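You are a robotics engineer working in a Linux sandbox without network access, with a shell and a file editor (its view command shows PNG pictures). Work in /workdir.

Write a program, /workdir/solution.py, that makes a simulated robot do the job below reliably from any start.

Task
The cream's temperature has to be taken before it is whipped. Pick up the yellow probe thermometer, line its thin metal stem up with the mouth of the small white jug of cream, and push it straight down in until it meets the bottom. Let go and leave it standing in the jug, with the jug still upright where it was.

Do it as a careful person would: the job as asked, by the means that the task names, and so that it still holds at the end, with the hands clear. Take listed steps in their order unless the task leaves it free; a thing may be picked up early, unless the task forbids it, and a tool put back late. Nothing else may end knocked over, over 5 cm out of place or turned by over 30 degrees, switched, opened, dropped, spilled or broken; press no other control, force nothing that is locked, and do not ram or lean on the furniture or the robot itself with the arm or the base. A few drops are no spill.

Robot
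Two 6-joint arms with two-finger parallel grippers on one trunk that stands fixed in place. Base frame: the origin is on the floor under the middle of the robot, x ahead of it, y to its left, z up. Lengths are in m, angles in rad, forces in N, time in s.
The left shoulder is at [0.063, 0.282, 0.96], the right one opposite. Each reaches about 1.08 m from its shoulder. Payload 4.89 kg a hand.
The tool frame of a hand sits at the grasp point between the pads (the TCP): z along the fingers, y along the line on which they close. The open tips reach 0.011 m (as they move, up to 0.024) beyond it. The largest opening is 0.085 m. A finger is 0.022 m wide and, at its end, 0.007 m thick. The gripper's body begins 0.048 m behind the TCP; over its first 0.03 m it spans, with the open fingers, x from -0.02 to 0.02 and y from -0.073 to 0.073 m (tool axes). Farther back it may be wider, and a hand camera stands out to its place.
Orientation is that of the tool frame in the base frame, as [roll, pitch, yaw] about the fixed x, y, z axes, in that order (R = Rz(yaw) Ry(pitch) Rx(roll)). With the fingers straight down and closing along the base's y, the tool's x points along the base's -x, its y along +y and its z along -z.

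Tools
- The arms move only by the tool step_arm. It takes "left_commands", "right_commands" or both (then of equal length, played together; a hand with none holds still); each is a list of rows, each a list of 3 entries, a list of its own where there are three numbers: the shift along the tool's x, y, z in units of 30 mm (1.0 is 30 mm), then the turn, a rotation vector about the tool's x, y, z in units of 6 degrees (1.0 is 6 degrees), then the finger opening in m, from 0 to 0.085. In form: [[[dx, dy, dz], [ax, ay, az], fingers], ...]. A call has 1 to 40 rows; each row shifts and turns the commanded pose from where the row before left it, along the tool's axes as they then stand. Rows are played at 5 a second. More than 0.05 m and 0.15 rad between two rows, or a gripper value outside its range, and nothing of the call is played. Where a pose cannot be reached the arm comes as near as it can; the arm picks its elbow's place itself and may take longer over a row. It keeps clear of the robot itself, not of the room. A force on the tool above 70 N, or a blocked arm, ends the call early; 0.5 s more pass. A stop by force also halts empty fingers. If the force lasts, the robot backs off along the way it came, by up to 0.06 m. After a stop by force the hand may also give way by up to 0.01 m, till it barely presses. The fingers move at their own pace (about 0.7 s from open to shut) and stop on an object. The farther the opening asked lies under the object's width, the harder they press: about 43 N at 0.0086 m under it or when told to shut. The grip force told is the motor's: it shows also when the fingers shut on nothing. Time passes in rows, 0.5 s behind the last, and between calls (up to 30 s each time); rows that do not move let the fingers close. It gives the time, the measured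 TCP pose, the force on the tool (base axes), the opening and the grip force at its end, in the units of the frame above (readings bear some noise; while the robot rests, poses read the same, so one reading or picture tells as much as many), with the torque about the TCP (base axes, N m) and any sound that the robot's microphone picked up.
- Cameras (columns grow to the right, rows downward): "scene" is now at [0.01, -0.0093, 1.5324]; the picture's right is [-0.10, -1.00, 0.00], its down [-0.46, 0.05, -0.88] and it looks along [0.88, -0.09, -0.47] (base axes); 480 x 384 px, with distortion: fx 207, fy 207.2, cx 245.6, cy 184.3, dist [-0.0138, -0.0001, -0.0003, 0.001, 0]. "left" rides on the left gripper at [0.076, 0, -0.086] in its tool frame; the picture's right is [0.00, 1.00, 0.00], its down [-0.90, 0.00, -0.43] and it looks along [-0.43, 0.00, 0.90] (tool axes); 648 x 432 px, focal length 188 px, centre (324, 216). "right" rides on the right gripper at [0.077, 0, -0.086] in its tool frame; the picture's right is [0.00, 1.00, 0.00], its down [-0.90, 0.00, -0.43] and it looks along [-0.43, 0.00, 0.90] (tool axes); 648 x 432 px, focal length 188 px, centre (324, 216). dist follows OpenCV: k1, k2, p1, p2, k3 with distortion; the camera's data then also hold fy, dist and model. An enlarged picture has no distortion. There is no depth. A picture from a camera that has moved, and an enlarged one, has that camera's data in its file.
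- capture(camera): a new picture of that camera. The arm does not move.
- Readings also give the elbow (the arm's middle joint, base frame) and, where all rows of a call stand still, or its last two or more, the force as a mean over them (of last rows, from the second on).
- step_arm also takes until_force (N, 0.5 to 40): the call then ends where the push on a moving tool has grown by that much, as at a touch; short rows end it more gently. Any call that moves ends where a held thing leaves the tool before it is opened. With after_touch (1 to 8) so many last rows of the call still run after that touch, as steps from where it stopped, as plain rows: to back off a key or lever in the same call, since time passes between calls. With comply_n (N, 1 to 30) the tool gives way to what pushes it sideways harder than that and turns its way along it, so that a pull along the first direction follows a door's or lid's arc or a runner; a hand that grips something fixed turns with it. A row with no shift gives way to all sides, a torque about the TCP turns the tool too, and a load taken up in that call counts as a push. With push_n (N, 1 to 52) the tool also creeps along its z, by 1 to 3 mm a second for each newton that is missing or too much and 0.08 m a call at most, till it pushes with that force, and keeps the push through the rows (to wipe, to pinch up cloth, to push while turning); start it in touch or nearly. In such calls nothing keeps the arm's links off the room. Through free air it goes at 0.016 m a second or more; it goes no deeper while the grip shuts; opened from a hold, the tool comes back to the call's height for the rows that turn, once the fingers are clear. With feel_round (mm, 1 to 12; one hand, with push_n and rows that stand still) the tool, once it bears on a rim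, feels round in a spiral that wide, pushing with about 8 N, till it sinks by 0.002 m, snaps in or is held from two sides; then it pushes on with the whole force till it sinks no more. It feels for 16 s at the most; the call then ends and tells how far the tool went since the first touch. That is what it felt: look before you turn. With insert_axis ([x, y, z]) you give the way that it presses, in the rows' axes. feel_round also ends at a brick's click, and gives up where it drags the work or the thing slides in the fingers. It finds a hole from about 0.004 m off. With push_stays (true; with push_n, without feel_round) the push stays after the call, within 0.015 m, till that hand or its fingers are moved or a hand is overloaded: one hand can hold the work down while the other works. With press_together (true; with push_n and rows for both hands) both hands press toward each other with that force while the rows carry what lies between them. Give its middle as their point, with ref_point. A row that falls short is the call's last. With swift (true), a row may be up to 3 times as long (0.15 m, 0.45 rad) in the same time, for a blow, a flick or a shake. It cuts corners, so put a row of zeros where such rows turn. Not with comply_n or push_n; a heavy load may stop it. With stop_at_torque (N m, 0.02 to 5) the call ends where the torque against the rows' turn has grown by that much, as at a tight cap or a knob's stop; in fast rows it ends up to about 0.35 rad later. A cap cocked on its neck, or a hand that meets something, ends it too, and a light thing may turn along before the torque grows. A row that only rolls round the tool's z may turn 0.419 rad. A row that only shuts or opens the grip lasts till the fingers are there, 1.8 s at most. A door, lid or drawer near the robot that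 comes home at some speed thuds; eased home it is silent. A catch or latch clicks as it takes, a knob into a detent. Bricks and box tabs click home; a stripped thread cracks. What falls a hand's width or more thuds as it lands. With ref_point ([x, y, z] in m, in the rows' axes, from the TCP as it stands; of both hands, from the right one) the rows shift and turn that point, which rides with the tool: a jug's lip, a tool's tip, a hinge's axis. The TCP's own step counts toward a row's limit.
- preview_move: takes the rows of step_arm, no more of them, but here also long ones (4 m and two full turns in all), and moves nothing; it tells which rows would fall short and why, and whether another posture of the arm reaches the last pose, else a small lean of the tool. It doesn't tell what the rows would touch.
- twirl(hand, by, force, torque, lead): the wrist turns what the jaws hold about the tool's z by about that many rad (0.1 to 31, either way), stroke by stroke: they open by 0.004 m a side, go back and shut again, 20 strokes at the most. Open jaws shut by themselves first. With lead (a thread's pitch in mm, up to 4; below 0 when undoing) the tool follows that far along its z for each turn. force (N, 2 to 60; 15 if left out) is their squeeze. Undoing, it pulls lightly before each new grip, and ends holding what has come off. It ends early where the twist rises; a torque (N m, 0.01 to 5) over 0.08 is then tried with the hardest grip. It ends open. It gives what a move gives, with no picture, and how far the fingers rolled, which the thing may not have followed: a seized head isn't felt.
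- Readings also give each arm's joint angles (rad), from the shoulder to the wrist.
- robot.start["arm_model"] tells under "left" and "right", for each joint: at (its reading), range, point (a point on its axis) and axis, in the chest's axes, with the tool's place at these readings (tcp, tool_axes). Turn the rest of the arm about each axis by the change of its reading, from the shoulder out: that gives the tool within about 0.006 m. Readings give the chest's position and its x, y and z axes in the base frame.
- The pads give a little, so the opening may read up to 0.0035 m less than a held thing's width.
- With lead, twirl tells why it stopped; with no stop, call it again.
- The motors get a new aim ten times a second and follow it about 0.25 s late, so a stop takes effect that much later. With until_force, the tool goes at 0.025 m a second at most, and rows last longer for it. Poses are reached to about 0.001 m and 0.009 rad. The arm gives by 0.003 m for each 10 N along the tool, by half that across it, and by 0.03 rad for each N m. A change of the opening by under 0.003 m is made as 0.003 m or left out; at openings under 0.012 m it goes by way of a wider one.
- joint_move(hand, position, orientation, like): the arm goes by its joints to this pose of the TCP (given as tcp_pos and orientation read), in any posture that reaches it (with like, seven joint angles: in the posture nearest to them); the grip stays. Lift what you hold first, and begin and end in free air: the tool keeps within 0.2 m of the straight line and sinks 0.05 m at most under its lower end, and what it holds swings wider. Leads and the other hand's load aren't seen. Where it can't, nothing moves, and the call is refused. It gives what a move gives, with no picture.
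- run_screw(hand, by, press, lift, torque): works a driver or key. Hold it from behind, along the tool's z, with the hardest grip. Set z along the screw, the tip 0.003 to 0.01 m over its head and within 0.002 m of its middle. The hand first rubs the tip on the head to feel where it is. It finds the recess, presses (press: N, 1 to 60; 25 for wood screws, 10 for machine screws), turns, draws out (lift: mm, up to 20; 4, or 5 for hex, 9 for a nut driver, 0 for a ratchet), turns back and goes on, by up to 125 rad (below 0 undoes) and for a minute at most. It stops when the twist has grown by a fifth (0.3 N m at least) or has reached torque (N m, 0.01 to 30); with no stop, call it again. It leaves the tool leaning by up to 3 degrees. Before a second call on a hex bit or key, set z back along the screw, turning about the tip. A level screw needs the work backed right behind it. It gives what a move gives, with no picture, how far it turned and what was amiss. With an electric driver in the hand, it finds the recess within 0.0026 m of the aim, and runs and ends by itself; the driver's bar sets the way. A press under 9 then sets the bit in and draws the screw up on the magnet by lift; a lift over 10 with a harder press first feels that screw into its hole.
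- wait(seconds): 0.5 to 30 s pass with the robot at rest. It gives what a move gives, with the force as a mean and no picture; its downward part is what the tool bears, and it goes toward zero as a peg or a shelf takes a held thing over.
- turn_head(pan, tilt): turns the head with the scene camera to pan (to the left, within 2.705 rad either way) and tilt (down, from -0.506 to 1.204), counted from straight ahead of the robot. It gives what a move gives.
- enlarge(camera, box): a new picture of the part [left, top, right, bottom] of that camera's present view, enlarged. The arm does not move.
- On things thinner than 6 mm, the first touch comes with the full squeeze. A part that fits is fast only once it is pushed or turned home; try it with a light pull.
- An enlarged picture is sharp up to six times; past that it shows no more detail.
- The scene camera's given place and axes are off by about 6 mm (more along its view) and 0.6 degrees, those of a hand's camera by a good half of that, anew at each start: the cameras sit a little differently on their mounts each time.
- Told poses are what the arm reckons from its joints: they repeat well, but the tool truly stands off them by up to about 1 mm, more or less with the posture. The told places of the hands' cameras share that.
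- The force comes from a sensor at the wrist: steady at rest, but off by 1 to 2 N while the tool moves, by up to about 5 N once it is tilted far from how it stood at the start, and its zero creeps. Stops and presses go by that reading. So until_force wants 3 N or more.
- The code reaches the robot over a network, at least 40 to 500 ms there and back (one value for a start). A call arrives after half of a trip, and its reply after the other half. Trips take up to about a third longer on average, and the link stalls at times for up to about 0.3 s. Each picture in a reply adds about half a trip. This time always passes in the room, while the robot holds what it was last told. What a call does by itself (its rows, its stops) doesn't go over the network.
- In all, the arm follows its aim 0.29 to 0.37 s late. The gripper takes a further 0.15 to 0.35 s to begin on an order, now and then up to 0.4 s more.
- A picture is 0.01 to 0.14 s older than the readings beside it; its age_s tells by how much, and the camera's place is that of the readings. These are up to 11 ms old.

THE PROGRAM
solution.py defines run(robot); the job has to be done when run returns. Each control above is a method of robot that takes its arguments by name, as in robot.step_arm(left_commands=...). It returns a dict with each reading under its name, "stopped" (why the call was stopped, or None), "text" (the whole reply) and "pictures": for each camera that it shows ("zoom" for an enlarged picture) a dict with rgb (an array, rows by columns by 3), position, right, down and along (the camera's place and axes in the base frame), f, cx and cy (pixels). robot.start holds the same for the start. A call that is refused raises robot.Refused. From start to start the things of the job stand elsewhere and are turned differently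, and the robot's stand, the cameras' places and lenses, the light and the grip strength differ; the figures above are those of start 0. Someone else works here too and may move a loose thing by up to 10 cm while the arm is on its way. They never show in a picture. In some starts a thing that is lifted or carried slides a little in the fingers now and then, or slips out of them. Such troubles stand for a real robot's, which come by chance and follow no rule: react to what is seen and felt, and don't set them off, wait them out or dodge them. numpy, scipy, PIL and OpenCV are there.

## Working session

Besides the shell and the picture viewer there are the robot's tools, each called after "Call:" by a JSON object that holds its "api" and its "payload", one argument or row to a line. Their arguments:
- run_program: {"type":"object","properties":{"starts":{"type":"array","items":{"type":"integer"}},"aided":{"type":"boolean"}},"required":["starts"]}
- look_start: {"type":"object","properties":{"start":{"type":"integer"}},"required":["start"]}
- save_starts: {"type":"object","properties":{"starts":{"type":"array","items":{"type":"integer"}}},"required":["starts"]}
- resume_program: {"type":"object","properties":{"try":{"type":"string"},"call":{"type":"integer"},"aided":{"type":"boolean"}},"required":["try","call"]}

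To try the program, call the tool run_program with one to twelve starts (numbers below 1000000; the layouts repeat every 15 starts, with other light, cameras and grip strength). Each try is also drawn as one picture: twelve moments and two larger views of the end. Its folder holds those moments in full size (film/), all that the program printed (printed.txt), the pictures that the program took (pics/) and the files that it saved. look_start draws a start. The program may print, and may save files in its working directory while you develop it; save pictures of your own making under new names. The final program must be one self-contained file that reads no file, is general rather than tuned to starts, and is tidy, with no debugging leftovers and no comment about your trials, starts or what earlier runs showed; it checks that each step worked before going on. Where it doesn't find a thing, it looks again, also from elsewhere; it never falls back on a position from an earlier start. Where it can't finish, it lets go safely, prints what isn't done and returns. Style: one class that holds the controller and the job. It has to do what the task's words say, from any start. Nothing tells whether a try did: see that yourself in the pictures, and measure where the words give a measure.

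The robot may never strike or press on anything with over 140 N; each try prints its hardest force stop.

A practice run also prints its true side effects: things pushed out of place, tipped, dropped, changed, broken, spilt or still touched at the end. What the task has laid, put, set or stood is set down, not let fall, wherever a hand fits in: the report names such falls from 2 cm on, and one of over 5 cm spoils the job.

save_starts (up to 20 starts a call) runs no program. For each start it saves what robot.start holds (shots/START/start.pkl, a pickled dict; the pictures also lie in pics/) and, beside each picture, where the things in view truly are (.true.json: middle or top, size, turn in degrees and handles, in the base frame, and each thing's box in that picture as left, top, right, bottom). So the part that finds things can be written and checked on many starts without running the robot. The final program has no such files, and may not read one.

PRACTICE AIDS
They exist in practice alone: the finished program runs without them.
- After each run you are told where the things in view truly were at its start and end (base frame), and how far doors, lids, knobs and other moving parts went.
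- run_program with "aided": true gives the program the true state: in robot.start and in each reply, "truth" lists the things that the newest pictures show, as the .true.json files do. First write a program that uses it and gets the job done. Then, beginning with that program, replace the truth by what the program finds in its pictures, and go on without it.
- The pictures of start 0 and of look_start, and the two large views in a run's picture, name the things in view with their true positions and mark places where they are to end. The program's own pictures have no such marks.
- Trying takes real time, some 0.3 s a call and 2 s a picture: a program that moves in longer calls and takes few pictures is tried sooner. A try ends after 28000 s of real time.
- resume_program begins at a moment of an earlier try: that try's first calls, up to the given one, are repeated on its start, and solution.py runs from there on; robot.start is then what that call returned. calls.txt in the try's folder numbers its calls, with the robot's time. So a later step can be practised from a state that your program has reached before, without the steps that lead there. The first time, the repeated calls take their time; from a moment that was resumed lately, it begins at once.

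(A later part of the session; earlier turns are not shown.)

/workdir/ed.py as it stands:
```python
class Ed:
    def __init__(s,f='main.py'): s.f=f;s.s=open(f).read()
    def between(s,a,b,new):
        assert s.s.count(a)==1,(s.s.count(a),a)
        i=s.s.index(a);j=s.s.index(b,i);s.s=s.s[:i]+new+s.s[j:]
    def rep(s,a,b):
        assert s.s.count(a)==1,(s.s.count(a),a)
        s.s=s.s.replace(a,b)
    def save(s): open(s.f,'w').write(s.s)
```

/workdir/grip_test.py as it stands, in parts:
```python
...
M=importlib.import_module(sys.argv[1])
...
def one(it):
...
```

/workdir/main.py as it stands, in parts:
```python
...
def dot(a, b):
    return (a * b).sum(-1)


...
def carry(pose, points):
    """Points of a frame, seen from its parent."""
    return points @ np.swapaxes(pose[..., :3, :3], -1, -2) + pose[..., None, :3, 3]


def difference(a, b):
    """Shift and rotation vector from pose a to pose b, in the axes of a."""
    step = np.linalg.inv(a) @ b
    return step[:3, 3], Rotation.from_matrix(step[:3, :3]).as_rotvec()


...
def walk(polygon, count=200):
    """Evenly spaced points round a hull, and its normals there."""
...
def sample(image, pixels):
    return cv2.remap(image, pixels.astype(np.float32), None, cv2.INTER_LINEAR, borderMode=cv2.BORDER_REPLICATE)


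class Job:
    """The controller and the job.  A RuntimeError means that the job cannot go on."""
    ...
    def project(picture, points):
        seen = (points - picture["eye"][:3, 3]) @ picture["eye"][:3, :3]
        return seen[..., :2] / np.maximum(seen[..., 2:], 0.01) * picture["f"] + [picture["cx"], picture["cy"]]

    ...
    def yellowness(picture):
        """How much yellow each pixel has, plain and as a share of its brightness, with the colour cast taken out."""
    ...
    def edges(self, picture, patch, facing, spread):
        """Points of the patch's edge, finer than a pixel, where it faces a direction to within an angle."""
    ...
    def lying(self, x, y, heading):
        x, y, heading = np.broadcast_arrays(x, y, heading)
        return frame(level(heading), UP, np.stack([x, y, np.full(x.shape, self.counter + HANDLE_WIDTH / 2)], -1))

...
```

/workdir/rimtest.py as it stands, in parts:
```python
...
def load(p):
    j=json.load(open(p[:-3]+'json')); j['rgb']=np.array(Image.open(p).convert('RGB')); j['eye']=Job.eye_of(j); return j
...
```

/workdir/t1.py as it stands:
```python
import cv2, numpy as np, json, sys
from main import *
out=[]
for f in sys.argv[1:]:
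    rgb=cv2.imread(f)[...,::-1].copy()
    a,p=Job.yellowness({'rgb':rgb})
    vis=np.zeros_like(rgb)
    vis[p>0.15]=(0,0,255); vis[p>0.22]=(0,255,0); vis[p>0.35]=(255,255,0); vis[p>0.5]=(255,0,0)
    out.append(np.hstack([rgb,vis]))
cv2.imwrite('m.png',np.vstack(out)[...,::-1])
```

View /workdir/m.png

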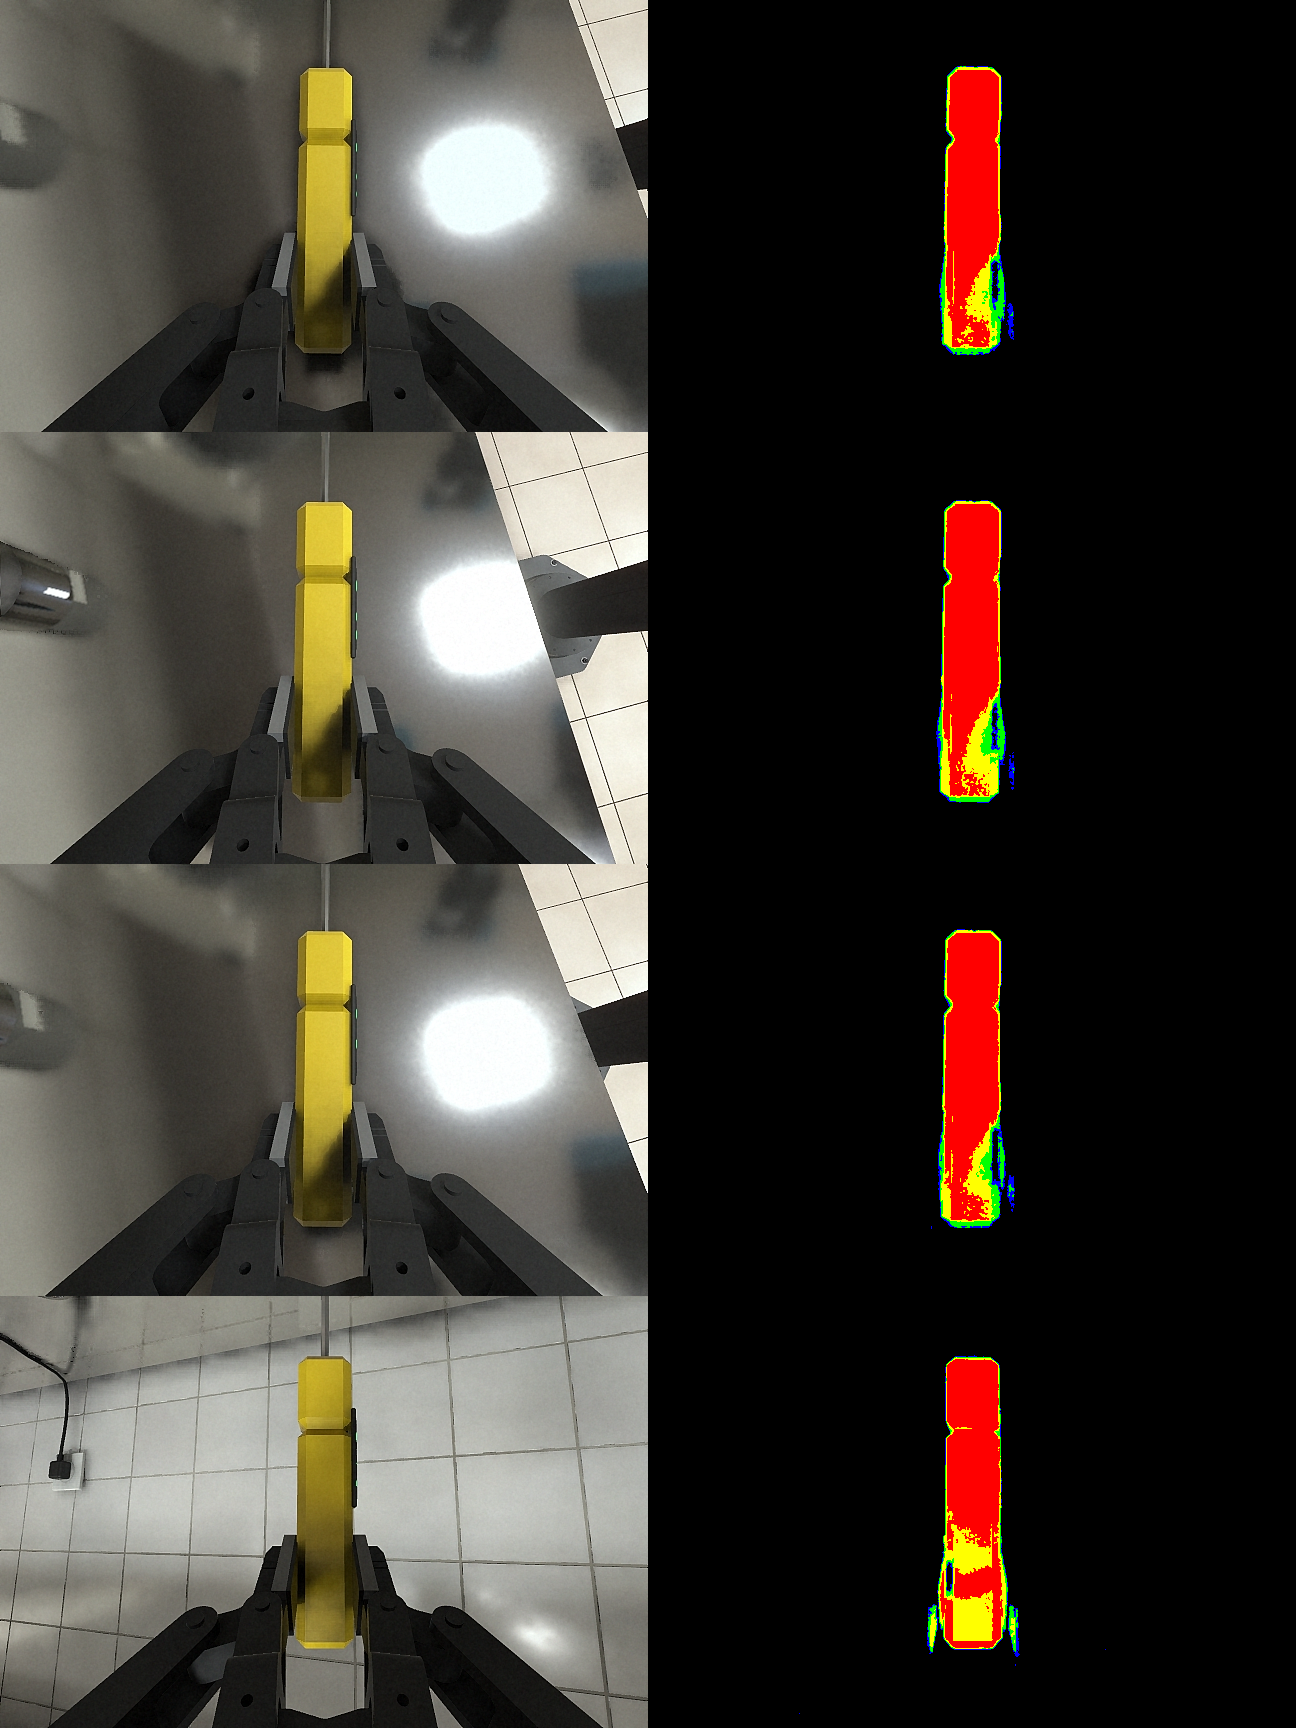

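```bash
cd /workdir && cp main_v4.py main.py && python3 - <<'E'
from ed import Ed
e=Ed()
e.rep("for least in (0.35, 0.5):","for least in (0.24, 0.35, 0.5):")
e.rep('''"""Hulls that may be the handle: its display can split it, and shiny things nearby mirror it."""''',
      '''"""Hulls that may be the handle: its display can split it, glare pales it, and shiny things mirror it."""''')
e.save()
E
OMP_NUM_THREADS=1 python3 grip_test.py main
cat > grip_learn.py <<'E'
import pickle, numpy as np, sys, main as M
items=pickle.load(open('grip_set.pkl','rb'))
R=[pickle.load(open('gt_%s.pkl'%n,'rb')) for n in sys.argv[1:]]
rows=[]
for i,it in enumerate(items):
    g=it['prior']
    if it['learn'] and g[0,0]>0 and g[0,3]>0.003 and 'tilt 0' in it['line']:
        s='%s tilt %2.0f x %.3f '%(it['files'][0][5:],np.degrees(np.arcsin(g[2,0])),g[0,3]); v=[]
        for r in R:
            if r[i][0] is None: s+=' None'; v.append(np.nan); continue
            d=M.difference(g,r[i][0]); s+=' | %5.1f %5.1f %5.1f  %5.1f'%(*d[0]*1000,np.degrees(d[1][1])); v.append(np.degrees(d[1][1]))
        rows.append((g[2,0],s,v))
for r in sorted(rows): print(r[1])
V=np.array([r[2] for r in rows]); print(np.nanmean(V,0),np.nanstd(V,0))
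E
python3 grip_learn.py main_v4 main
```

```text
318 none 3 [0.772 0.86  0.889 0.913 0.939]
runs/021_start7/pics/032_zoom.png False [-0.043 -0.     0.029] [ 0.89  0.   -0.46] 0.8 (array([ 3.6,  0.1, -4.8]), np.float64(7.4))
runs/022_start4/pics/036_zoom.png False [-0.01  -0.     0.024] [ 0.94  0.   -0.35] 0.77 (array([21.5, -1.4,  5.4]), np.float64(3.8))
runs/022_start4/pics/122_zoom.png False [0.018 0.    0.024] [0.93 0.   0.36] 0.82 (array([  3.8,   0.5, -16.5]), np.float64(1.4))
runs/025_start0/pics/109_zoom.png False [0.011 0.    0.025] [ 0.85 -0.    0.53] 0.84 (array([ -4.1,  -2.8, -11.9]), np.float64(-3.2))
runs/025_start3/pics/136_zoom.png False [ 0.009 -0.001  0.038] [0.96 0.   0.28] 0.78 (array([-3.7, -0.5, 11.2]), np.float64(1.8))
runs/025_start3/pics/145_zoom.png False [ 0.009 -0.001  0.037] [0.96 0.   0.28] 0.78 (array([-3.6, -0.5, 11. ]), np.float64(1.6))
runs/025_start7/pics/194_zoom.png False [ 0.011 -0.001  0.03 ] [0.94 0.   0.34] 0.83 (array([-5.1, -2.7,  5. ]), np.float64(-9.7))
runs/026_start16/pics/051_zoom.png False [0.024 0.    0.052] [-0.78 -0.   -0.62] 0.81 (array([ -7.5,  -5.6, -15.2]), np.float64(-1.5))
runs/026_start16/pics/058_zoom.png False [ 0.016 -0.002  0.07 ] [-0.78 -0.   -0.62] 0.64 None
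runs/026_start22/pics/025_zoom.png True [-0.033 -0.     0.029] [ 0.94  0.   -0.34] 0.67 None
runs/026_start22/pics/053_zoom.png True [-0.033  0.     0.029] [ 0.94 -0.   -0.34] 0.78 (array([14.8,  3.4, 18.7]), np.float64(37.5))
runs/026_start22/pics/081_zoom.png True [-0.032  0.     0.033] [ 0.91  0.   -0.42] 0.59 None
runs/026_start26/pics/039_zoom.png False [-0.043  0.001  0.013] [ 1.   -0.   -0.08] 0.82 (array([10. ,  0.5, 21.9]), np.float64(27.3))
runs/026_start26/pics/042_zoom.png False [-0.043  0.001  0.013] [ 1.   -0.   -0.08] 0.77 (array([21.7,  0.5, 36.7]), np.float64(55.6))
026_start19/pics/030_zoom.png tilt -20 x 0.011  |   1.4  -0.9   6.4   -1.6 |   1.4  -0.9   6.4   -1.6
022_start14/pics/028_zoom.png tilt  0 x 0.012  |  -1.1  -0.7   0.7   -1.1 |  -1.1  -0.7   0.7   -1.1
022_start13/pics/048_zoom.png tilt  5 x 0.012  |  -0.3  -1.2  -4.0   -1.5 |  -0.3  -1.2  -4.0   -1.5
026_start23/pics/025_zoom.png tilt  5 x 0.020  |  -1.4   5.9  -2.2   -2.1 |  -1.4   5.9  -2.1   -2.1
025_start13/pics/079_zoom.png tilt  5 x 0.012  |   0.3  -1.4  -4.0   -1.4 |   0.3  -1.4  -3.9   -1.4
026_start17/pics/027_zoom.png tilt  5 x 0.019  |  -0.6  -0.2  -2.3   -1.7 |  -0.6  -0.2  -2.3   -1.8
021_start2/pics/029_zoom.png tilt  5 x 0.012  |  -0.8   2.3   1.5   -1.3 |  -0.8   2.3   1.5   -1.3
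022_start8/pics/026_zoom.png tilt  5 x 0.012  |  -1.5   0.4  -3.6   -1.5 |  -1.5   0.4  -3.6   -1.5
026_start15/pics/028_zoom.png tilt  5 x 0.020  |  -1.4   3.7   4.4   -1.1 |  -1.4   3.7   4.4   -1.1
022_start0/pics/028_zoom.png tilt  5 x 0.012  |  -0.5   2.3   4.3   -1.3 |  -0.5   2.3   4.3   -1.3
026_start22/pics/195_zoom.png tilt 12 x 0.019  |  -1.6   3.4  -3.8   -2.0 |  -1.6   3.4  -3.8   -2.1
026_start24/pics/028_zoom.png tilt 12 x 0.006  |  -1.1   0.4   3.5   -1.4 |  -1.1   0.4   3.5   -1.4
026_start18/pics/088_zoom.png tilt 12 x 0.007  |  -2.3  -0.4  -2.9   -1.9 |  -2.3  -0.4  -2.8   -1.9
021_start7/pics/066_zoom.png tilt 12 x 0.012  |  -1.3   0.5   1.0   -1.5 |  -1.3   0.5   1.0   -1.5
026_start25/pics/038_zoom.png tilt 20 x 0.018  |  -2.9   0.4   0.9   -2.5 |  -2.9   0.4   0.9   -2.5
022_start5/pics/066_zoom.png tilt 20 x 0.011  |  -1.8   0.8  -1.6   -2.0 |  -1.8   0.8  -1.5   -2.0
025_start7/pics/147_zoom.png tilt 20 x 0.011  |  -1.9   0.2   0.9   -2.0 |  -1.9   0.2   0.9   -2.0
022_start14/pics/073_zoom.png tilt 20 x 0.011  |  -0.8   3.1  -3.5   -2.1 |  -0.8   3.1  -3.5   -2.2
022_start4/pics/068_zoom.png tilt 20 x 0.011  |  -2.3  -1.4   0.4   -2.1 |  -2.3  -1.4   0.4   -2.1
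025_start3/pics/033_zoom.png tilt 20 x 0.011  |  -4.1  -0.3   9.2   -2.3 |  -4.1  -0.3   9.2   -2.3
021_start12/pics/069_zoom.png tilt 20 x 0.011  |  -1.5  -1.3  -0.7   -1.9 |  -1.5  -1.3  -0.7   -1.9
021_start1/pics/068_zoom.png tilt 20 x 0.011  |  -1.7   3.4   1.0   -2.2 |  -1.7   3.4   1.0   -2.2
026_start16/pics/112_zoom.png tilt 20 x 0.007  |   0.1   1.4  -6.1   -2.5 |   0.1   1.4  -6.0   -2.4
026_start19/pics/073_zoom.png tilt 20 x 0.019  |  -2.6  -0.8  -3.2   -2.8 |  -2.6  -0.8  -3.2   -2.9
022_start10/pics/032_zoom.png tilt 20 x 0.012  |  -1.4  -1.0  -3.4   -1.5 |  -1.5  -1.0  -3.2   -1.8
026_start16/pics/088_zoom.png tilt 20 x 0.019  |  -0.0   1.0  -6.4   -3.1 |  -0.1   1.0  -6.2   -2.9
022_start9/pics/091_zoom.png tilt 20 x 0.011  |  -0.5  -0.4  -0.2   -2.3 |  -0.5  -0.4  -0.2   -2.3
026_start21/pics/028_zoom.png tilt 20 x 0.018  |   0.8   0.7  -6.9   -2.9 |   0.8   0.6  -6.7   -2.8
025_start8/pics/094_zoom.png tilt 30 x 0.010  |  -3.6   0.5  -6.2   -3.0 |  -3.6   0.5  -6.1   -3.0
026_start26/pics/116_zoom.png tilt 30 x 0.018  |  -1.8  -0.1  -6.6   -6.1 |  -2.1  -0.1  -4.6   -3.9
021_start6/pics/028_zoom.png tilt 30 x 0.010  |  -2.0  -0.6  -1.4   -3.1 |  -2.0  -0.6  -1.4   -3.2
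025_start0/pics/097_zoom.png tilt 30 x 0.011  |  -4.4  -2.8 -12.1   -3.5 |  -4.5  -2.8 -11.9   -3.5
026_start26/pics/074_zoom.png tilt 30 x 0.017  |  -1.8  -0.5  -6.5   -5.9 |  -2.1  -0.5  -4.8   -4.2
026_start20/pics/030_zoom.png tilt 40 x 0.015  |  -5.2  -0.7  -1.7   -6.7 |  -5.0  -0.6  -1.5   -6.2
[-2.41195412 -2.2960961 ] [1.33170263 1.00926115]
```

```bash
cd /workdir && cat > grip_model.py <<'E'
import sys, pickle, json, cv2, numpy as np
import main as M
sys.argv=[0,'main']
import grip_test as G
items=[it for it in G.items if it['learn'] and it['prior'][0,0]>0 and it['prior'][0,3]>0.003 and 'tilt 0' in it['line']]
def run(L,W,B):
    M.HANDLE_LENGTH,M.HANDLE_WIDTH,M.HANDLE_BEVEL=L,W,B
    D=[]
    for it in items:
        r,o=G.one(it); d=M.difference(it['prior'],r); D.append([np.degrees(np.arcsin(it['prior'][2,0])),*d[0]*1000,np.degrees(d[1][1])])
    D=np.array(D); print(L,W,B,'mean',D.mean(0)[1:].round(2),'sd',D.std(0)[1:].round(2),'slope',np.polyfit(D[:,0],D[:,4],1).round(3),flush=True)
for a in [(0.13,0.024,0.004),(0.128,0.024,0.004),(0.132,0.024,0.004),(0.13,0.024,0.003),(0.13,0.024,0.005),(0.13,0.0245,0.004)]: run(*a)
E
OMP_NUM_THREADS=1 python3 grip_model.py
```

```text
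0.13 0.024 0.004 mean [-1.54  0.46 -1.47 -2.3 ] sd [1.38 1.79 4.09 1.01] slope [-0.07 -1.19]
0.128 0.024 0.004 mean [-0.64  0.46 -0.21 -0.91] sd [1.4  1.79 3.96 1.13] slope [-0.018 -0.624]
0.132 0.024 0.004 mean [-2.4   0.46 -2.56 -3.46] sd [1.35 1.78 4.28 1.42] slope [-0.105 -1.798]
0.13 0.024 0.003 mean [-1.55  0.46 -2.47 -2.34] sd [1.33 1.79 4.09 1.06] slope [-0.066 -1.299]
0.13 0.024 0.005 mean [-1.55  0.46 -0.56 -2.54] sd [1.47 1.79 4.17 1.33] slope [-0.083 -1.222]
0.13 0.0245 0.004 mean [-0.99  0.46 -2.43 -0.53] sd [1.16 1.82 4.02 0.47] slope [-0.016 -0.277]
```

```bash
cd /workdir && sed -i 's/^for a in .*/for a in [(0.13,0.0247,0.004),(0.13,0.025,0.004),(0.13,0.025,0.005),(0.131,0.025,0.004)]: run(*a)/' grip_model.py && OMP_NUM_THREADS=1 python3 grip_model.py; python3 - <<'E'
import json
t=json.load(open('/workdir/shots/0/pics/000_scene.true.json')) if __import__('os').path.exists('/workdir/shots/0/pics/000_scene.true.json') else None
print(json.dumps([x for x in (t['things'] if isinstance(t,dict) else t) if 'therm' in x['name']]))
E
```

```text
0.13 0.0247 0.004 mean [-0.74  0.47 -2.77  0.24] sd [1.11 1.84 4.01 0.36] slope [0.012 0.05 ]
0.13 0.025 0.004 mean [-0.34  0.47 -3.23  1.47] sd [1.1  1.86 4.08 0.94] slope [0.067 0.415]
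0.13 0.025 0.005 mean [-0.26  0.47 -2.16  1.44] sd [1.11 1.86 4.15 1.24] slope [0.08 0.17]
0.131 0.025 0.004 mean [-0.83  0.47 -3.89  0.69] sd [1.1  1.86 4.09 0.52] slope [0.033 0.172]
[{"name": "probe thermometer", "centre": [0.811, -0.224, 0.882], "size": [0.26, 0.024, 0.024], "yaw": -122.0, "tilt": 0, "foot_top_z": [0.87, 0.894], "box": [248, 213, 298, 229]}]
```

```bash
cd /workdir && cat > butt_stats.py <<'E'
import sys, pickle, json, cv2, numpy as np
import main as M
sys.argv=[0,'main']
import grip_test as G
items=[it for it in G.items if it['prior'][0,0]>0 and it['prior'][0,3]>0.003]
R=pickle.load(open('gt_main.pkl','rb'))
rows=[]
for it,(r,o) in zip(G.items,R):
    if not(it['prior'][0,0]>0 and it['prior'][0,3]>0.003) or r is None: continue
    f=it['files'][0]
    p=json.load(open(f[:-3]+'json')); p['rgb']=cv2.imread(f)[...,::-1].copy()
    p['eye']=G.mount
    a,pu=M.Job.yellowness(p)
    b=M.Job.project(p,M.carry(r,np.array([[-0.061,0,0.012]])))[0]
    c,rw=int(b[0]),int(b[1])
    if rw+14>=432 or rw>p['cy']+0.70*p['f']: continue
    pr=pu[rw-14:rw+14,c-6:c+7].mean(1); am=a[rw-14:rw+14,c-6:c+7].mean(1)
    rows.append((pr[:14].min(),f,pr,am,p['rgb'][rw-40:rw+20,c-40:c+40]))
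print(len(rows))
np.set_printoptions(linewidth=220)
rows.sort(key=lambda r:r[2][4:11].mean())
for r in rows[:10]: print(r[1][5:],(r[2]*100).astype(int)); print(' '*len(r[1][5:]),r[3].astype(int))
print('background'); 
rows2=sorted(rows,key=lambda r:-r[2][20:].mean())
for r in rows2[:6]: print(r[1][5:],(r[2]*100).astype(int))
ims=[cv2.resize(r[4],None,fx=3,fy=3) for r in rows[:15]+rows2[:5] if r[4].shape==(60,80,3)]
ims+=[ims[0]*0]*(20-len(ims))
cv2.imwrite('m.png',np.vstack([np.hstack(ims[i:i+5]) for i in range(0,20,5)])[...,::-1])
E
python3 butt_stats.py
```

```text
233
026_start23/pics/034_zoom.png [13 13 13 13 12 12 12 11 11 11 10 10 10 11 10  6  4  4  4  4  3  3  3  3  3  3  3  3]
                              [37 36 36 35 34 33 32 32 31 30 28 27 24 18 10  6  4  4  4  4  3  3  3  3  3  3  3  3]
025_start8/pics/112_zoom.png [53 58 58 52 42 30 12  3  1  1  1  1  1  1  0  0  1  1  2  2  0  0  0  1  3  5  4  3]
                             [122 139 139 120  83  42  14   3   1   1   1   1   1   1   0   1   1   1   2   2   0   0   0   0   1   1   1   1]
026_start23/pics/043_zoom.png [14 14 14 14 14 14 13 13 13 13 13 12 12 12 11 11 12  9  6  5  4  4  4  3  3  3  3  3]
                              [35 36 36 36 35 35 34 34 33 33 33 32 31 30 27 21 14  8  5  4  4  3  3  3  3  3  3  3]
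022_start8/pics/035_zoom.png [15 15 15 15 14 14 13 13 13 13 12 12 11  9  7 13 15  9  5  5  4  4  4  4  4  4  4  4]
                             [40 39 39 38 37 36 35 34 34 33 33 32 30 24 17 22 15  8  5  4  4  3  3  4  4  4  4  4]
026_start23/pics/050_zoom.png [14 14 14 14 14 14 14 14 14 14 13 13 12 11 11 11 11  8  6  5  5  5  4  4  4  4  4  4]
                              [37 37 37 36 36 36 36 36 36 36 35 34 33 31 28 21 12  7  5  4  4  4  3  3  3  4  4  4]
025_start8/pics/102_zoom.png [54 59 59 53 44 33 14  3  1  1  1  1  1  1  1  1  1  1  1  1  1  1  1  1  3  4  5  4]
                             [129 146 148 129  91  47  16   4   1   2   2   2   2   1   1   1   1   1   1   1   1   1   1   0   1   1   1   1]
022_start8/pics/041_zoom.png [16 16 16 16 16 16 16 16 16 16 16 16 15 14 12 14 14  8  4  4  4  5  4  4  4  4  4  4]
                             [36 36 36 36 36 36 36 36 36 36 36 36 36 32 27 21 13  6  3  3  3  3  3  3  3  3  3  3]
026_start24/pics/037_zoom.png [26 25 26 26 25 25 24 20 18 15  7  3  2  2  2  2  2  2  2  2  2  2  2  2  2  2  2  2]
                              [53 53 53 53 53 52 50 42 30 17  7  3  2  2  2  2  3  2  2  2  2  2  2  2  2  3  3  3]
022_start14/pics/091_zoom.png [35 36 39 45 48 43 34 16  5  3  3  3  3  3  3  3  3  3  3  3  3  3  3  3  3  3  3  3]
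                              [ 86  88  97 113 121 102  61  25   8   5   5   5   5   5   5   4   4   4   4   4   4   4   4   4   5   5   5   4]
026_start24/pics/041_zoom.png [32 32 31 31 32 31 29 24 21 13  5  2  2  2  2  2  2  2  2  2  2  2  2  2  2  2  2  2]
                              [66 67 66 66 67 66 61 48 31 15  5  2  2  2  2  2  3  3  2  2  2  2  2  2  2  2  3  3]
background
025_start3/pics/205_zoom.png [57 57 58 58 58 58 57 57 56 55 54 53 51 50 50 49 48 48 47 46 45 44 43 43 42 42 41 41]
022_start4/pics/122_zoom.png [42 41 41 41 41 41 40 41 41 40 40 40 40 40 40 40 40 40 40 41 40 40 40 39 39 39 39 39]
025_start3/pics/149_zoom.png [36 36 36 36 36 36 36 36 36 36 36 36 36 36 35 35 35 35 36 36 36 37 37 37 37 37 37 37]
025_start3/pics/132_zoom.png [37 37 37 36 36 36 36 36 36 35 35 35 35 35 35 35 35 35 35 35 35 35 36 36 36 36 36 36]
025_start3/pics/141_zoom.png [36 36 36 36 36 35 35 35 35 35 35 35 35 35 35 35 35 35 35 35 35 35 35 36 36 36 36 36]
022_start10/pics/070_zoom.png [63 63 63 63 63 62 61 61 62 63 63 64 64 60 57 58 60 60 59 58 51 36 20  8  3  2  3  3]
```

View /workdir/m.png

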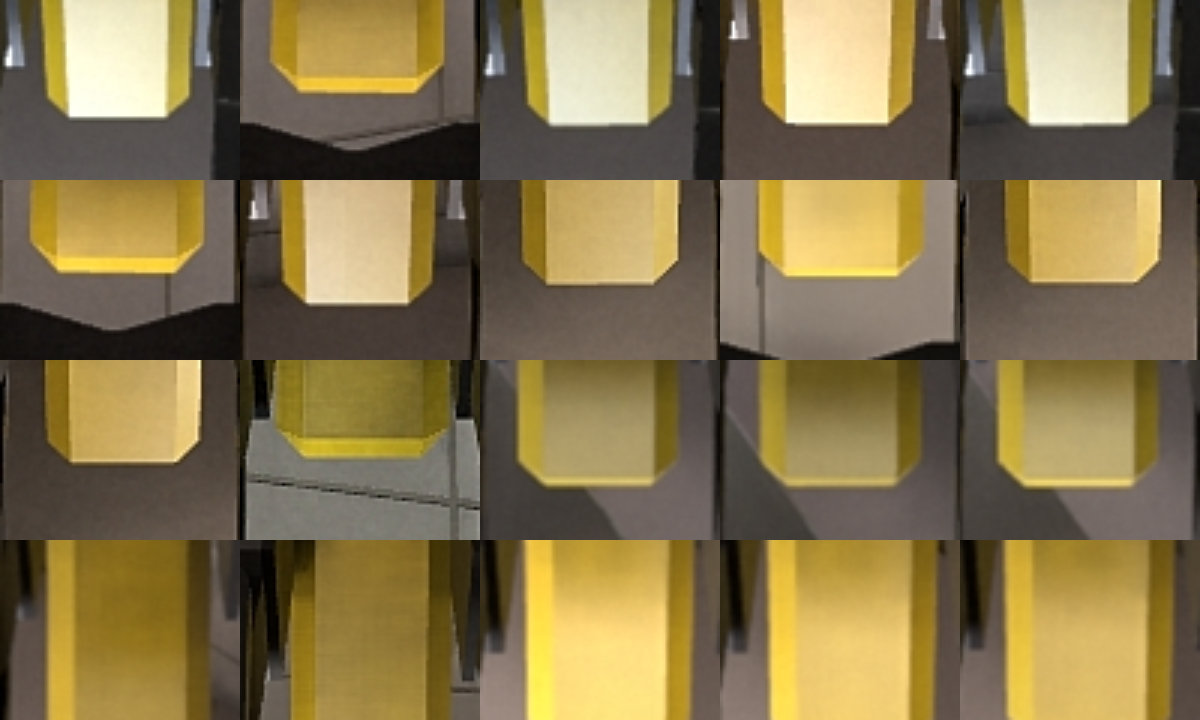

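```bash
cd /workdir && cp main.py main_v5.py && python3 - <<'E'
from ed import Ed
e=Ed()
e.between("    def edges(self, picture, patch, facing, spread):","    def lying(self",'''    def near_edges(self, picture, patch):
        """Points, finer than a pixel, on the sides of a held handle and on its end at the top of the picture."""
        points, normals = walk(patch, 400)
        steps = np.arange(-3.5, 3.1, 0.5)
        amount = sample(self.yellowness(picture)[0], points[:, None] + steps[:, None] * normals[:, None])
        fall = np.maximum(-np.diff(amount), 0)
        found = points + normals * (fall ** 2 @ (steps[1:] - 0.25) / (dot(fall, fall) + 1e-9))[:, None]
        return found[(fall.sum(1) > 15) & (normals[:, 1] < 0.35)]

    def far_edge(self, picture, patch):
        """Points on the end of a held handle at the bottom of the picture, where its last trace of yellow ends."""
        bottom = patch[:, 1].max()
        width = np.ptp(patch[:, 0])
        columns = patch[:, 0].min() + width * np.linspace(0.4, 0.6, 100)
        rows = np.arange(bottom - 6, min(bottom + 16, picture["window"][:, 1].max()), 0.5)
        amount = sample(self.yellowness(picture)[0], np.dstack(np.meshgrid(columns, rows))).mean(1)
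        end = np.argmax(amount < amount.min() + 7)
        fall = np.maximum(-np.diff(amount), 0) * (np.abs(rows[1:] - rows[end]) < 2.6)
        if fall.sum() < 7:
            return np.zeros((0, 2))
        return np.column_stack([columns, np.full(len(columns), fall ** 2 @ (rows[1:] - 0.25) / dot(fall, fall))])

''')
e.rep('''        outlines = [(whole, self.edges(whole, patch, np.array([0.0, 1.0]), 15)),
                    (close, self.edges(close, end_patch, np.array([0.0, -1.0]), 110))]
''','''        outlines = [(whole, self.far_edge(whole, patch)), (close, self.near_edges(close, end_patch))]
''')
e.save()
E
cat > grip_seq.py <<'E'
import pickle, numpy as np, sys, main as M
items=pickle.load(open('grip_set.pkl','rb'))
for n in sys.argv[1:]:
    R=pickle.load(open('gt_%s.pkl'%n,'rb')); ref=None; E=[]; L=[]
    for it,(r,o) in zip(items,R):
        g=it['prior']
        if it['learn']:
            ref=r if g[0,0]>0.7 and g[0,3]>0.003 and g[2,0]>0.05 and 'tilt 0' in it['line'] else None
            if ref is not None: L.append(np.degrees(M.difference(g,r)[1][1]))
            continue
        if ref is None or r is None: continue
        f=np.array([[0.06,0,0.008]]); mv=np.linalg.norm(M.carry(r,f)-M.carry(ref,f))*1000
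        a=np.degrees(M.difference(ref,r)[1][1])
        if mv<2: E.append(a)
        if (mv<2 and abs(a)>1.0) or (mv>=2 and '-v' in n): print('  ',it['files'][0],'front moved %.1f pitch %.1f'%(mv,a))
    print(n,len(E),'sd %.2f'%np.std(E),'max %.1f'%np.abs(E).max(),'learn %.2f sd %.2f'%(np.mean(L),np.std(L)))
E
cp gt_main.pkl gt_main_v5.pkl; OMP_NUM_THREADS=1 python3 grip_test.py main; python3 grip_seq.py main_v4 main_v5 main
```

```text
318 none 2 [0.772 0.88  0.895 0.919 0.94 ]
runs/021_start7/pics/032_zoom.png False [-0.043 -0.     0.029] [ 0.89  0.   -0.46] 0.8 (array([ 3.6,  0.1, -4.7]), np.float64(7.6))
runs/022_start4/pics/036_zoom.png False [-0.01  -0.     0.024] [ 0.94  0.   -0.35] 0.77 (array([21.5, -1.4,  5.5]), np.float64(4.0))
runs/025_start3/pics/136_zoom.png False [ 0.009 -0.001  0.038] [0.96 0.   0.28] 0.77 (array([-3.7, -0.5, 11.7]), np.float64(2.0))
runs/025_start3/pics/145_zoom.png False [ 0.009 -0.001  0.037] [0.96 0.   0.28] 0.77 (array([-3.7, -0.5, 11.5]), np.float64(1.9))
runs/025_start7/pics/194_zoom.png False [ 0.011 -0.001  0.03 ] [0.94 0.   0.34] 0.82 (array([-5. , -2.7,  4.7]), np.float64(-10.1))
runs/025_start7/pics/198_zoom.png False [0.015 0.001 0.034] [0.84 0.   0.54] 0.61 None
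runs/025_start8/pics/102_zoom.png False [0.01  0.    0.025] [0.87 0.   0.49] 0.84 (array([13. ,  0.5, 12.2]), np.float64(35.5))
runs/025_start8/pics/112_zoom.png False [0.01  0.    0.025] [0.87 0.   0.49] 0.84 (array([13. ,  0.6, 12.2]), np.float64(35.4))
runs/026_start16/pics/058_zoom.png False [ 0.016 -0.002  0.07 ] [-0.78 -0.   -0.62] 0.64 None
runs/026_start22/pics/081_zoom.png True [-0.032  0.     0.033] [ 0.91  0.   -0.42] 0.85 (array([ 1.5,  4. , -6.2]), np.float64(7.5))
   runs/025_start0/pics/105_zoom.png front moved 1.6 pitch 1.2
   runs/025_start0/pics/109_zoom.png front moved 1.9 pitch 1.6
   runs/025_start0/pics/115_zoom.png front moved 1.6 pitch 1.2
   runs/025_start7/pics/159_zoom.png front moved 1.2 pitch 1.0
   runs/025_start8/pics/106_zoom.png front moved 1.2 pitch 1.1
   runs/026_start19/pics/082_zoom.png front moved 0.6 pitch 1.2
   runs/026_start19/pics/086_zoom.png front moved 0.9 pitch 1.4
   runs/026_start20/pics/039_zoom.png front moved 0.9 pitch -1.0
   runs/026_start23/pics/034_zoom.png front moved 1.3 pitch 1.3
   runs/026_start24/pics/037_zoom.png front moved 0.3 pitch 1.3
   runs/026_start24/pics/041_zoom.png front moved 0.4 pitch 1.5
   runs/026_start24/pics/047_zoom.png front moved 0.3 pitch 1.1
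   runs/026_start26/pics/082_zoom.png front moved 0.3 pitch 1.9
   runs/026_start26/pics/119_zoom.png front moved 1.6 pitch 7.9
   runs/026_start26/pics/124_zoom.png front moved 0.6 pitch 2.4
main_v4 74 sd 1.04 max 7.9 learn -2.48 sd 1.34
   runs/025_start0/pics/105_zoom.png front moved 1.6 pitch 1.1
   runs/025_start0/pics/109_zoom.png front moved 1.9 pitch 1.5
   runs/025_start0/pics/115_zoom.png front moved 1.8 pitch 1.2
   runs/025_start8/pics/102_zoom.png front moved 2.0 pitch 6.7
   runs/025_start8/pics/106_zoom.png front moved 1.2 pitch 1.0
   runs/025_start8/pics/112_zoom.png front moved 1.8 pitch 6.5
   runs/026_start19/pics/082_zoom.png front moved 0.5 pitch 1.2
   runs/026_start19/pics/086_zoom.png front moved 0.9 pitch 1.4
   runs/026_start19/pics/092_zoom.png front moved 0.5 pitch 1.1
   runs/026_start23/pics/034_zoom.png front moved 1.3 pitch 1.3
   runs/026_start24/pics/037_zoom.png front moved 0.4 pitch 1.7
   runs/026_start24/pics/041_zoom.png front moved 0.4 pitch 1.8
   runs/026_start24/pics/047_zoom.png front moved 0.4 pitch 1.9
main_v5 80 sd 1.10 max 6.7 learn -2.35 sd 1.01
   runs/025_start0/pics/105_zoom.png front moved 1.6 pitch 1.1
   runs/025_start3/pics/037_zoom.png front moved 0.6 pitch -5.1
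main 74 sd 0.73 max 5.1 learn -1.93 sd 1.37
```

```bash
cd /workdir && python3 t1.py runs/025_start8/pics/102_zoom.png runs/025_start3/pics/033_zoom.png runs/025_start3/pics/037_zoom.png; python3 grip_learn.py main_v5 main | tail -36
```

```text
026_start19/pics/030_zoom.png tilt -20 x 0.011  |   1.4  -0.9   6.4   -1.6 |   1.4  -0.9   6.5   -1.4
022_start14/pics/028_zoom.png tilt  0 x 0.012  |  -1.1  -0.7   0.7   -1.1 |  -1.1  -0.7   0.7   -1.1
022_start13/pics/048_zoom.png tilt  5 x 0.012  |  -0.3  -1.2  -4.0   -1.5 |  -0.4  -1.2  -3.4   -0.8
026_start23/pics/025_zoom.png tilt  5 x 0.020  |  -1.4   5.9  -2.1   -2.1 |  -1.4   5.9  -2.1   -2.1
025_start13/pics/079_zoom.png tilt  5 x 0.012  |   0.3  -1.4  -3.9   -1.4 |   0.2  -1.4  -3.6   -1.0
026_start17/pics/027_zoom.png tilt  5 x 0.019  |  -0.6  -0.2  -2.3   -1.8 |  -0.6  -0.2  -2.3   -1.7
021_start2/pics/029_zoom.png tilt  5 x 0.012  |  -0.8   2.3   1.5   -1.3 |  -0.8   2.3   1.6   -1.2
022_start8/pics/026_zoom.png tilt  5 x 0.012  |  -1.5   0.4  -3.6   -1.5 |  -1.5   0.4  -3.5   -1.5
026_start15/pics/028_zoom.png tilt  5 x 0.020  |  -1.4   3.7   4.4   -1.1 |  -1.4   3.7   4.5   -1.0
022_start0/pics/028_zoom.png tilt  5 x 0.012  |  -0.5   2.3   4.3   -1.3 |  -0.5   2.3   4.5   -1.1
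026_start22/pics/195_zoom.png tilt 12 x 0.019  |  -1.6   3.4  -3.8   -2.1 |  -1.6   3.4  -3.5   -1.7
026_start24/pics/028_zoom.png tilt 12 x 0.006  |  -1.1   0.4   3.5   -1.4 |  -1.1   0.4   3.6   -1.2
026_start18/pics/088_zoom.png tilt 12 x 0.007  |  -2.3  -0.4  -2.8   -1.9 |  -2.3  -0.4  -2.7   -1.8
021_start7/pics/066_zoom.png tilt 12 x 0.012  |  -1.3   0.5   1.0   -1.5 |  -1.3   0.5   1.2   -1.3
026_start25/pics/038_zoom.png tilt 20 x 0.018  |  -2.9   0.4   0.9   -2.5 |  -2.9   0.4   1.0   -2.4
022_start5/pics/066_zoom.png tilt 20 x 0.011  |  -1.8   0.8  -1.5   -2.0 |  -1.8   0.8  -1.3   -1.7
025_start7/pics/147_zoom.png tilt 20 x 0.011  |  -1.9   0.2   0.9   -2.0 |  -2.1   0.2   2.0   -0.7
022_start14/pics/073_zoom.png tilt 20 x 0.011  |  -0.8   3.1  -3.5   -2.2 |  -0.8   3.1  -3.4   -2.0
022_start4/pics/068_zoom.png tilt 20 x 0.011  |  -2.3  -1.4   0.4   -2.1 |  -2.3  -1.4   0.6   -2.0
025_start3/pics/033_zoom.png tilt 20 x 0.011  |  -4.1  -0.3   9.2   -2.3 |  -4.3  -0.3  14.1    3.1
021_start12/pics/069_zoom.png tilt 20 x 0.011  |  -1.5  -1.3  -0.7   -1.9 |  -1.5  -1.3  -0.3   -1.4
021_start1/pics/068_zoom.png tilt 20 x 0.011  |  -1.7   3.4   1.0   -2.2 |  -1.7   3.4   1.3   -1.9
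026_start16/pics/112_zoom.png tilt 20 x 0.007  |   0.1   1.4  -6.0   -2.4 |   0.0   1.4  -5.6   -2.0
026_start19/pics/073_zoom.png tilt 20 x 0.019  |  -2.6  -0.8  -3.2   -2.9 |  -2.6  -0.8  -2.6   -2.2
022_start10/pics/032_zoom.png tilt 20 x 0.012  |  -1.5  -1.0  -3.2   -1.8 |  -1.5  -1.0  -3.1   -1.7
026_start16/pics/088_zoom.png tilt 20 x 0.019  |  -0.1   1.0  -6.2   -2.9 |  -0.1   1.0  -6.1   -2.8
022_start9/pics/091_zoom.png tilt 20 x 0.011  |  -0.5  -0.4  -0.2   -2.3 |  -0.5  -0.4  -0.0   -2.2
026_start21/pics/028_zoom.png tilt 20 x 0.018  |   0.8   0.6  -6.7   -2.8 |   0.8   0.6  -6.7   -2.8
025_start8/pics/094_zoom.png tilt 30 x 0.010  |  -3.6   0.5  -6.1   -3.0 |  -3.6   0.5  -6.0   -2.9
026_start26/pics/116_zoom.png tilt 30 x 0.018  |  -2.1  -0.1  -4.6   -3.9 |  -2.1  -0.1  -4.5   -3.7
021_start6/pics/028_zoom.png tilt 30 x 0.010  |  -2.0  -0.6  -1.4   -3.2 |  -2.1  -0.6  -1.2   -3.0
025_start0/pics/097_zoom.png tilt 30 x 0.011  |  -4.5  -2.8 -11.9   -3.5 |  -4.5  -2.8 -11.7   -3.3
026_start26/pics/074_zoom.png tilt 30 x 0.017  |  -2.1  -0.5  -4.8   -4.2 |  -2.1  -0.5  -4.4   -3.7
026_start20/pics/030_zoom.png tilt 40 x 0.015  |  -5.0  -0.6  -1.5   -6.2 |  -5.0  -0.6  -1.2   -5.9
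[-2.2960961 -1.8847597] [1.00926115 1.343303  ]
```

View /workdir/m.png

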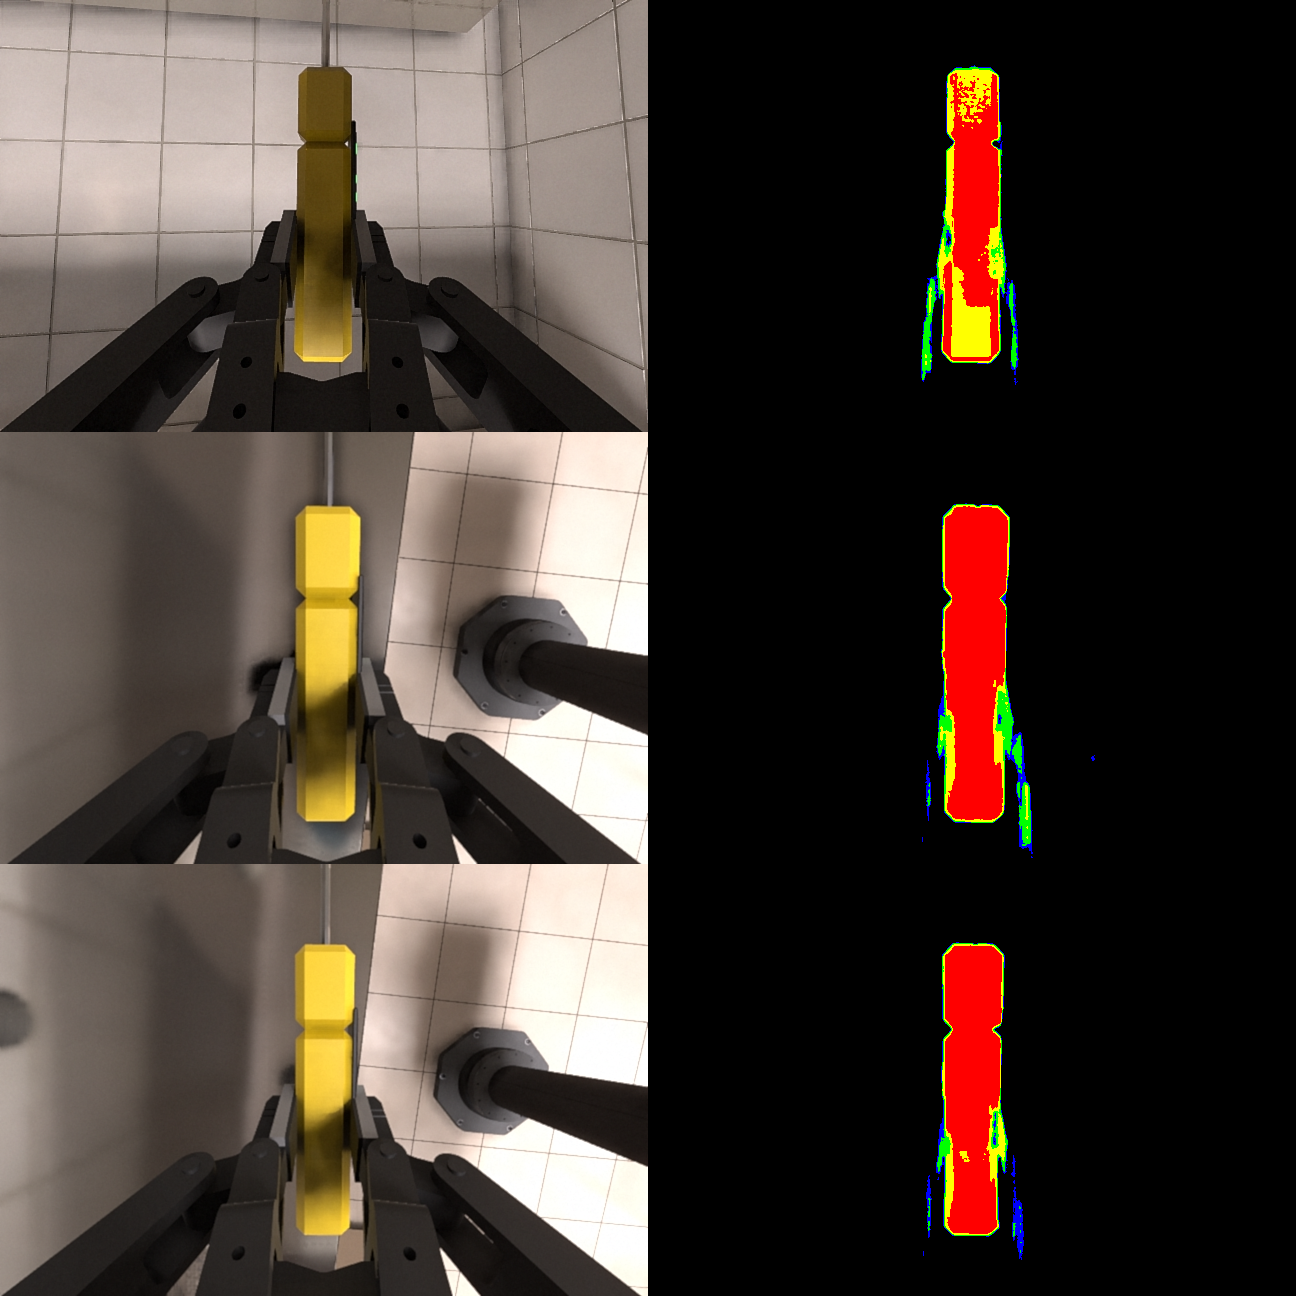

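```bash
cd /workdir && python3 - <<'E'
from ed import Ed
e=Ed()
e.between("    def far_edge(self, picture, patch):","    def lying(self",'''    def far_edge(self, picture, pose):
        """Points on a held handle's end at the bottom of the picture, where the last trace of yellow ends.

        There are none where the gripper's body hides that end.
        """
        (left, middle), (right, _) = self.project(picture, carry(pose, np.outer([-0.004, 0.004], [0, 1, 0])))
        columns, rows = np.linspace(left, right, 100), np.arange(0, picture["window"][:, 1].max(), 0.5)
        amount, purity = (sample(image, np.dstack(np.meshgrid(columns, rows))).mean(1)
                          for image in self.yellowness(picture))
        end = rows[(amount > 11) & (purity > 0.08)].max(initial=0)
        fall = np.maximum(-np.diff(amount), 0) * (np.abs(rows[1:] - end + 1) < 3)
        if not middle < end < rows[-1] - 3 or fall.sum() < 7:
            return np.zeros((0, 2))
        return np.column_stack([columns, np.full(len(columns), fall ** 2 @ (rows[1:] - 0.25) / dot(fall, fall))])

''')
e.rep("self.far_edge(whole, patch)","self.far_edge(whole, pose)")
e.save()
E
OMP_NUM_THREADS=1 python3 grip_test.py main; python3 grip_seq.py main; python3 grip_learn.py main_v5 main | tail -1
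```

```text
318 none 2 [0.774 0.886 0.895 0.918 0.939]
runs/021_start7/pics/032_zoom.png False [-0.043 -0.     0.029] [ 0.89  0.   -0.46] 0.8 (array([ 3.6,  0.1, -4.7]), np.float64(7.5))
runs/022_start4/pics/036_zoom.png False [-0.01  -0.     0.024] [ 0.94  0.   -0.35] 0.77 (array([21.5, -1.4,  5.4]), np.float64(3.8))
runs/025_start3/pics/136_zoom.png False [ 0.009 -0.001  0.038] [0.96 0.   0.28] 0.77 (array([-3.7, -0.5, 11.5]), np.float64(1.9))
runs/025_start3/pics/145_zoom.png False [ 0.009 -0.001  0.037] [0.96 0.   0.28] 0.78 (array([-3.7, -0.5, 11.3]), np.float64(1.8))
runs/025_start7/pics/194_zoom.png False [ 0.011 -0.001  0.03 ] [0.94 0.   0.34] 0.82 (array([-5. , -2.7,  4.8]), np.float64(-10.0))
runs/025_start7/pics/198_zoom.png False [0.015 0.001 0.034] [0.84 0.   0.54] 0.62 None
runs/025_start8/pics/102_zoom.png False [0.01  0.    0.025] [0.87 0.   0.49] 0.84 (array([13.2,  0.5, 12.3]), np.float64(35.7))
runs/026_start16/pics/058_zoom.png False [ 0.016 -0.002  0.07 ] [-0.78 -0.   -0.62] 0.64 None
runs/026_start22/pics/081_zoom.png True [-0.032  0.     0.033] [ 0.91  0.   -0.42] 0.85 (array([ 1.5,  4. , -6.2]), np.float64(7.5))
   runs/025_start0/pics/105_zoom.png front moved 1.6 pitch 1.2
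   runs/025_start3/pics/037_zoom.png front moved 0.2 pitch -1.1
   runs/026_start19/pics/086_zoom.png front moved 0.8 pitch 1.1
   runs/026_start20/pics/039_zoom.png front moved 1.6 pitch 4.9
main 74 sd 0.68 max 4.9 learn -2.12 sd 1.38
[-2.2960961  -2.07497363] [1.00926115 1.35171408]
```

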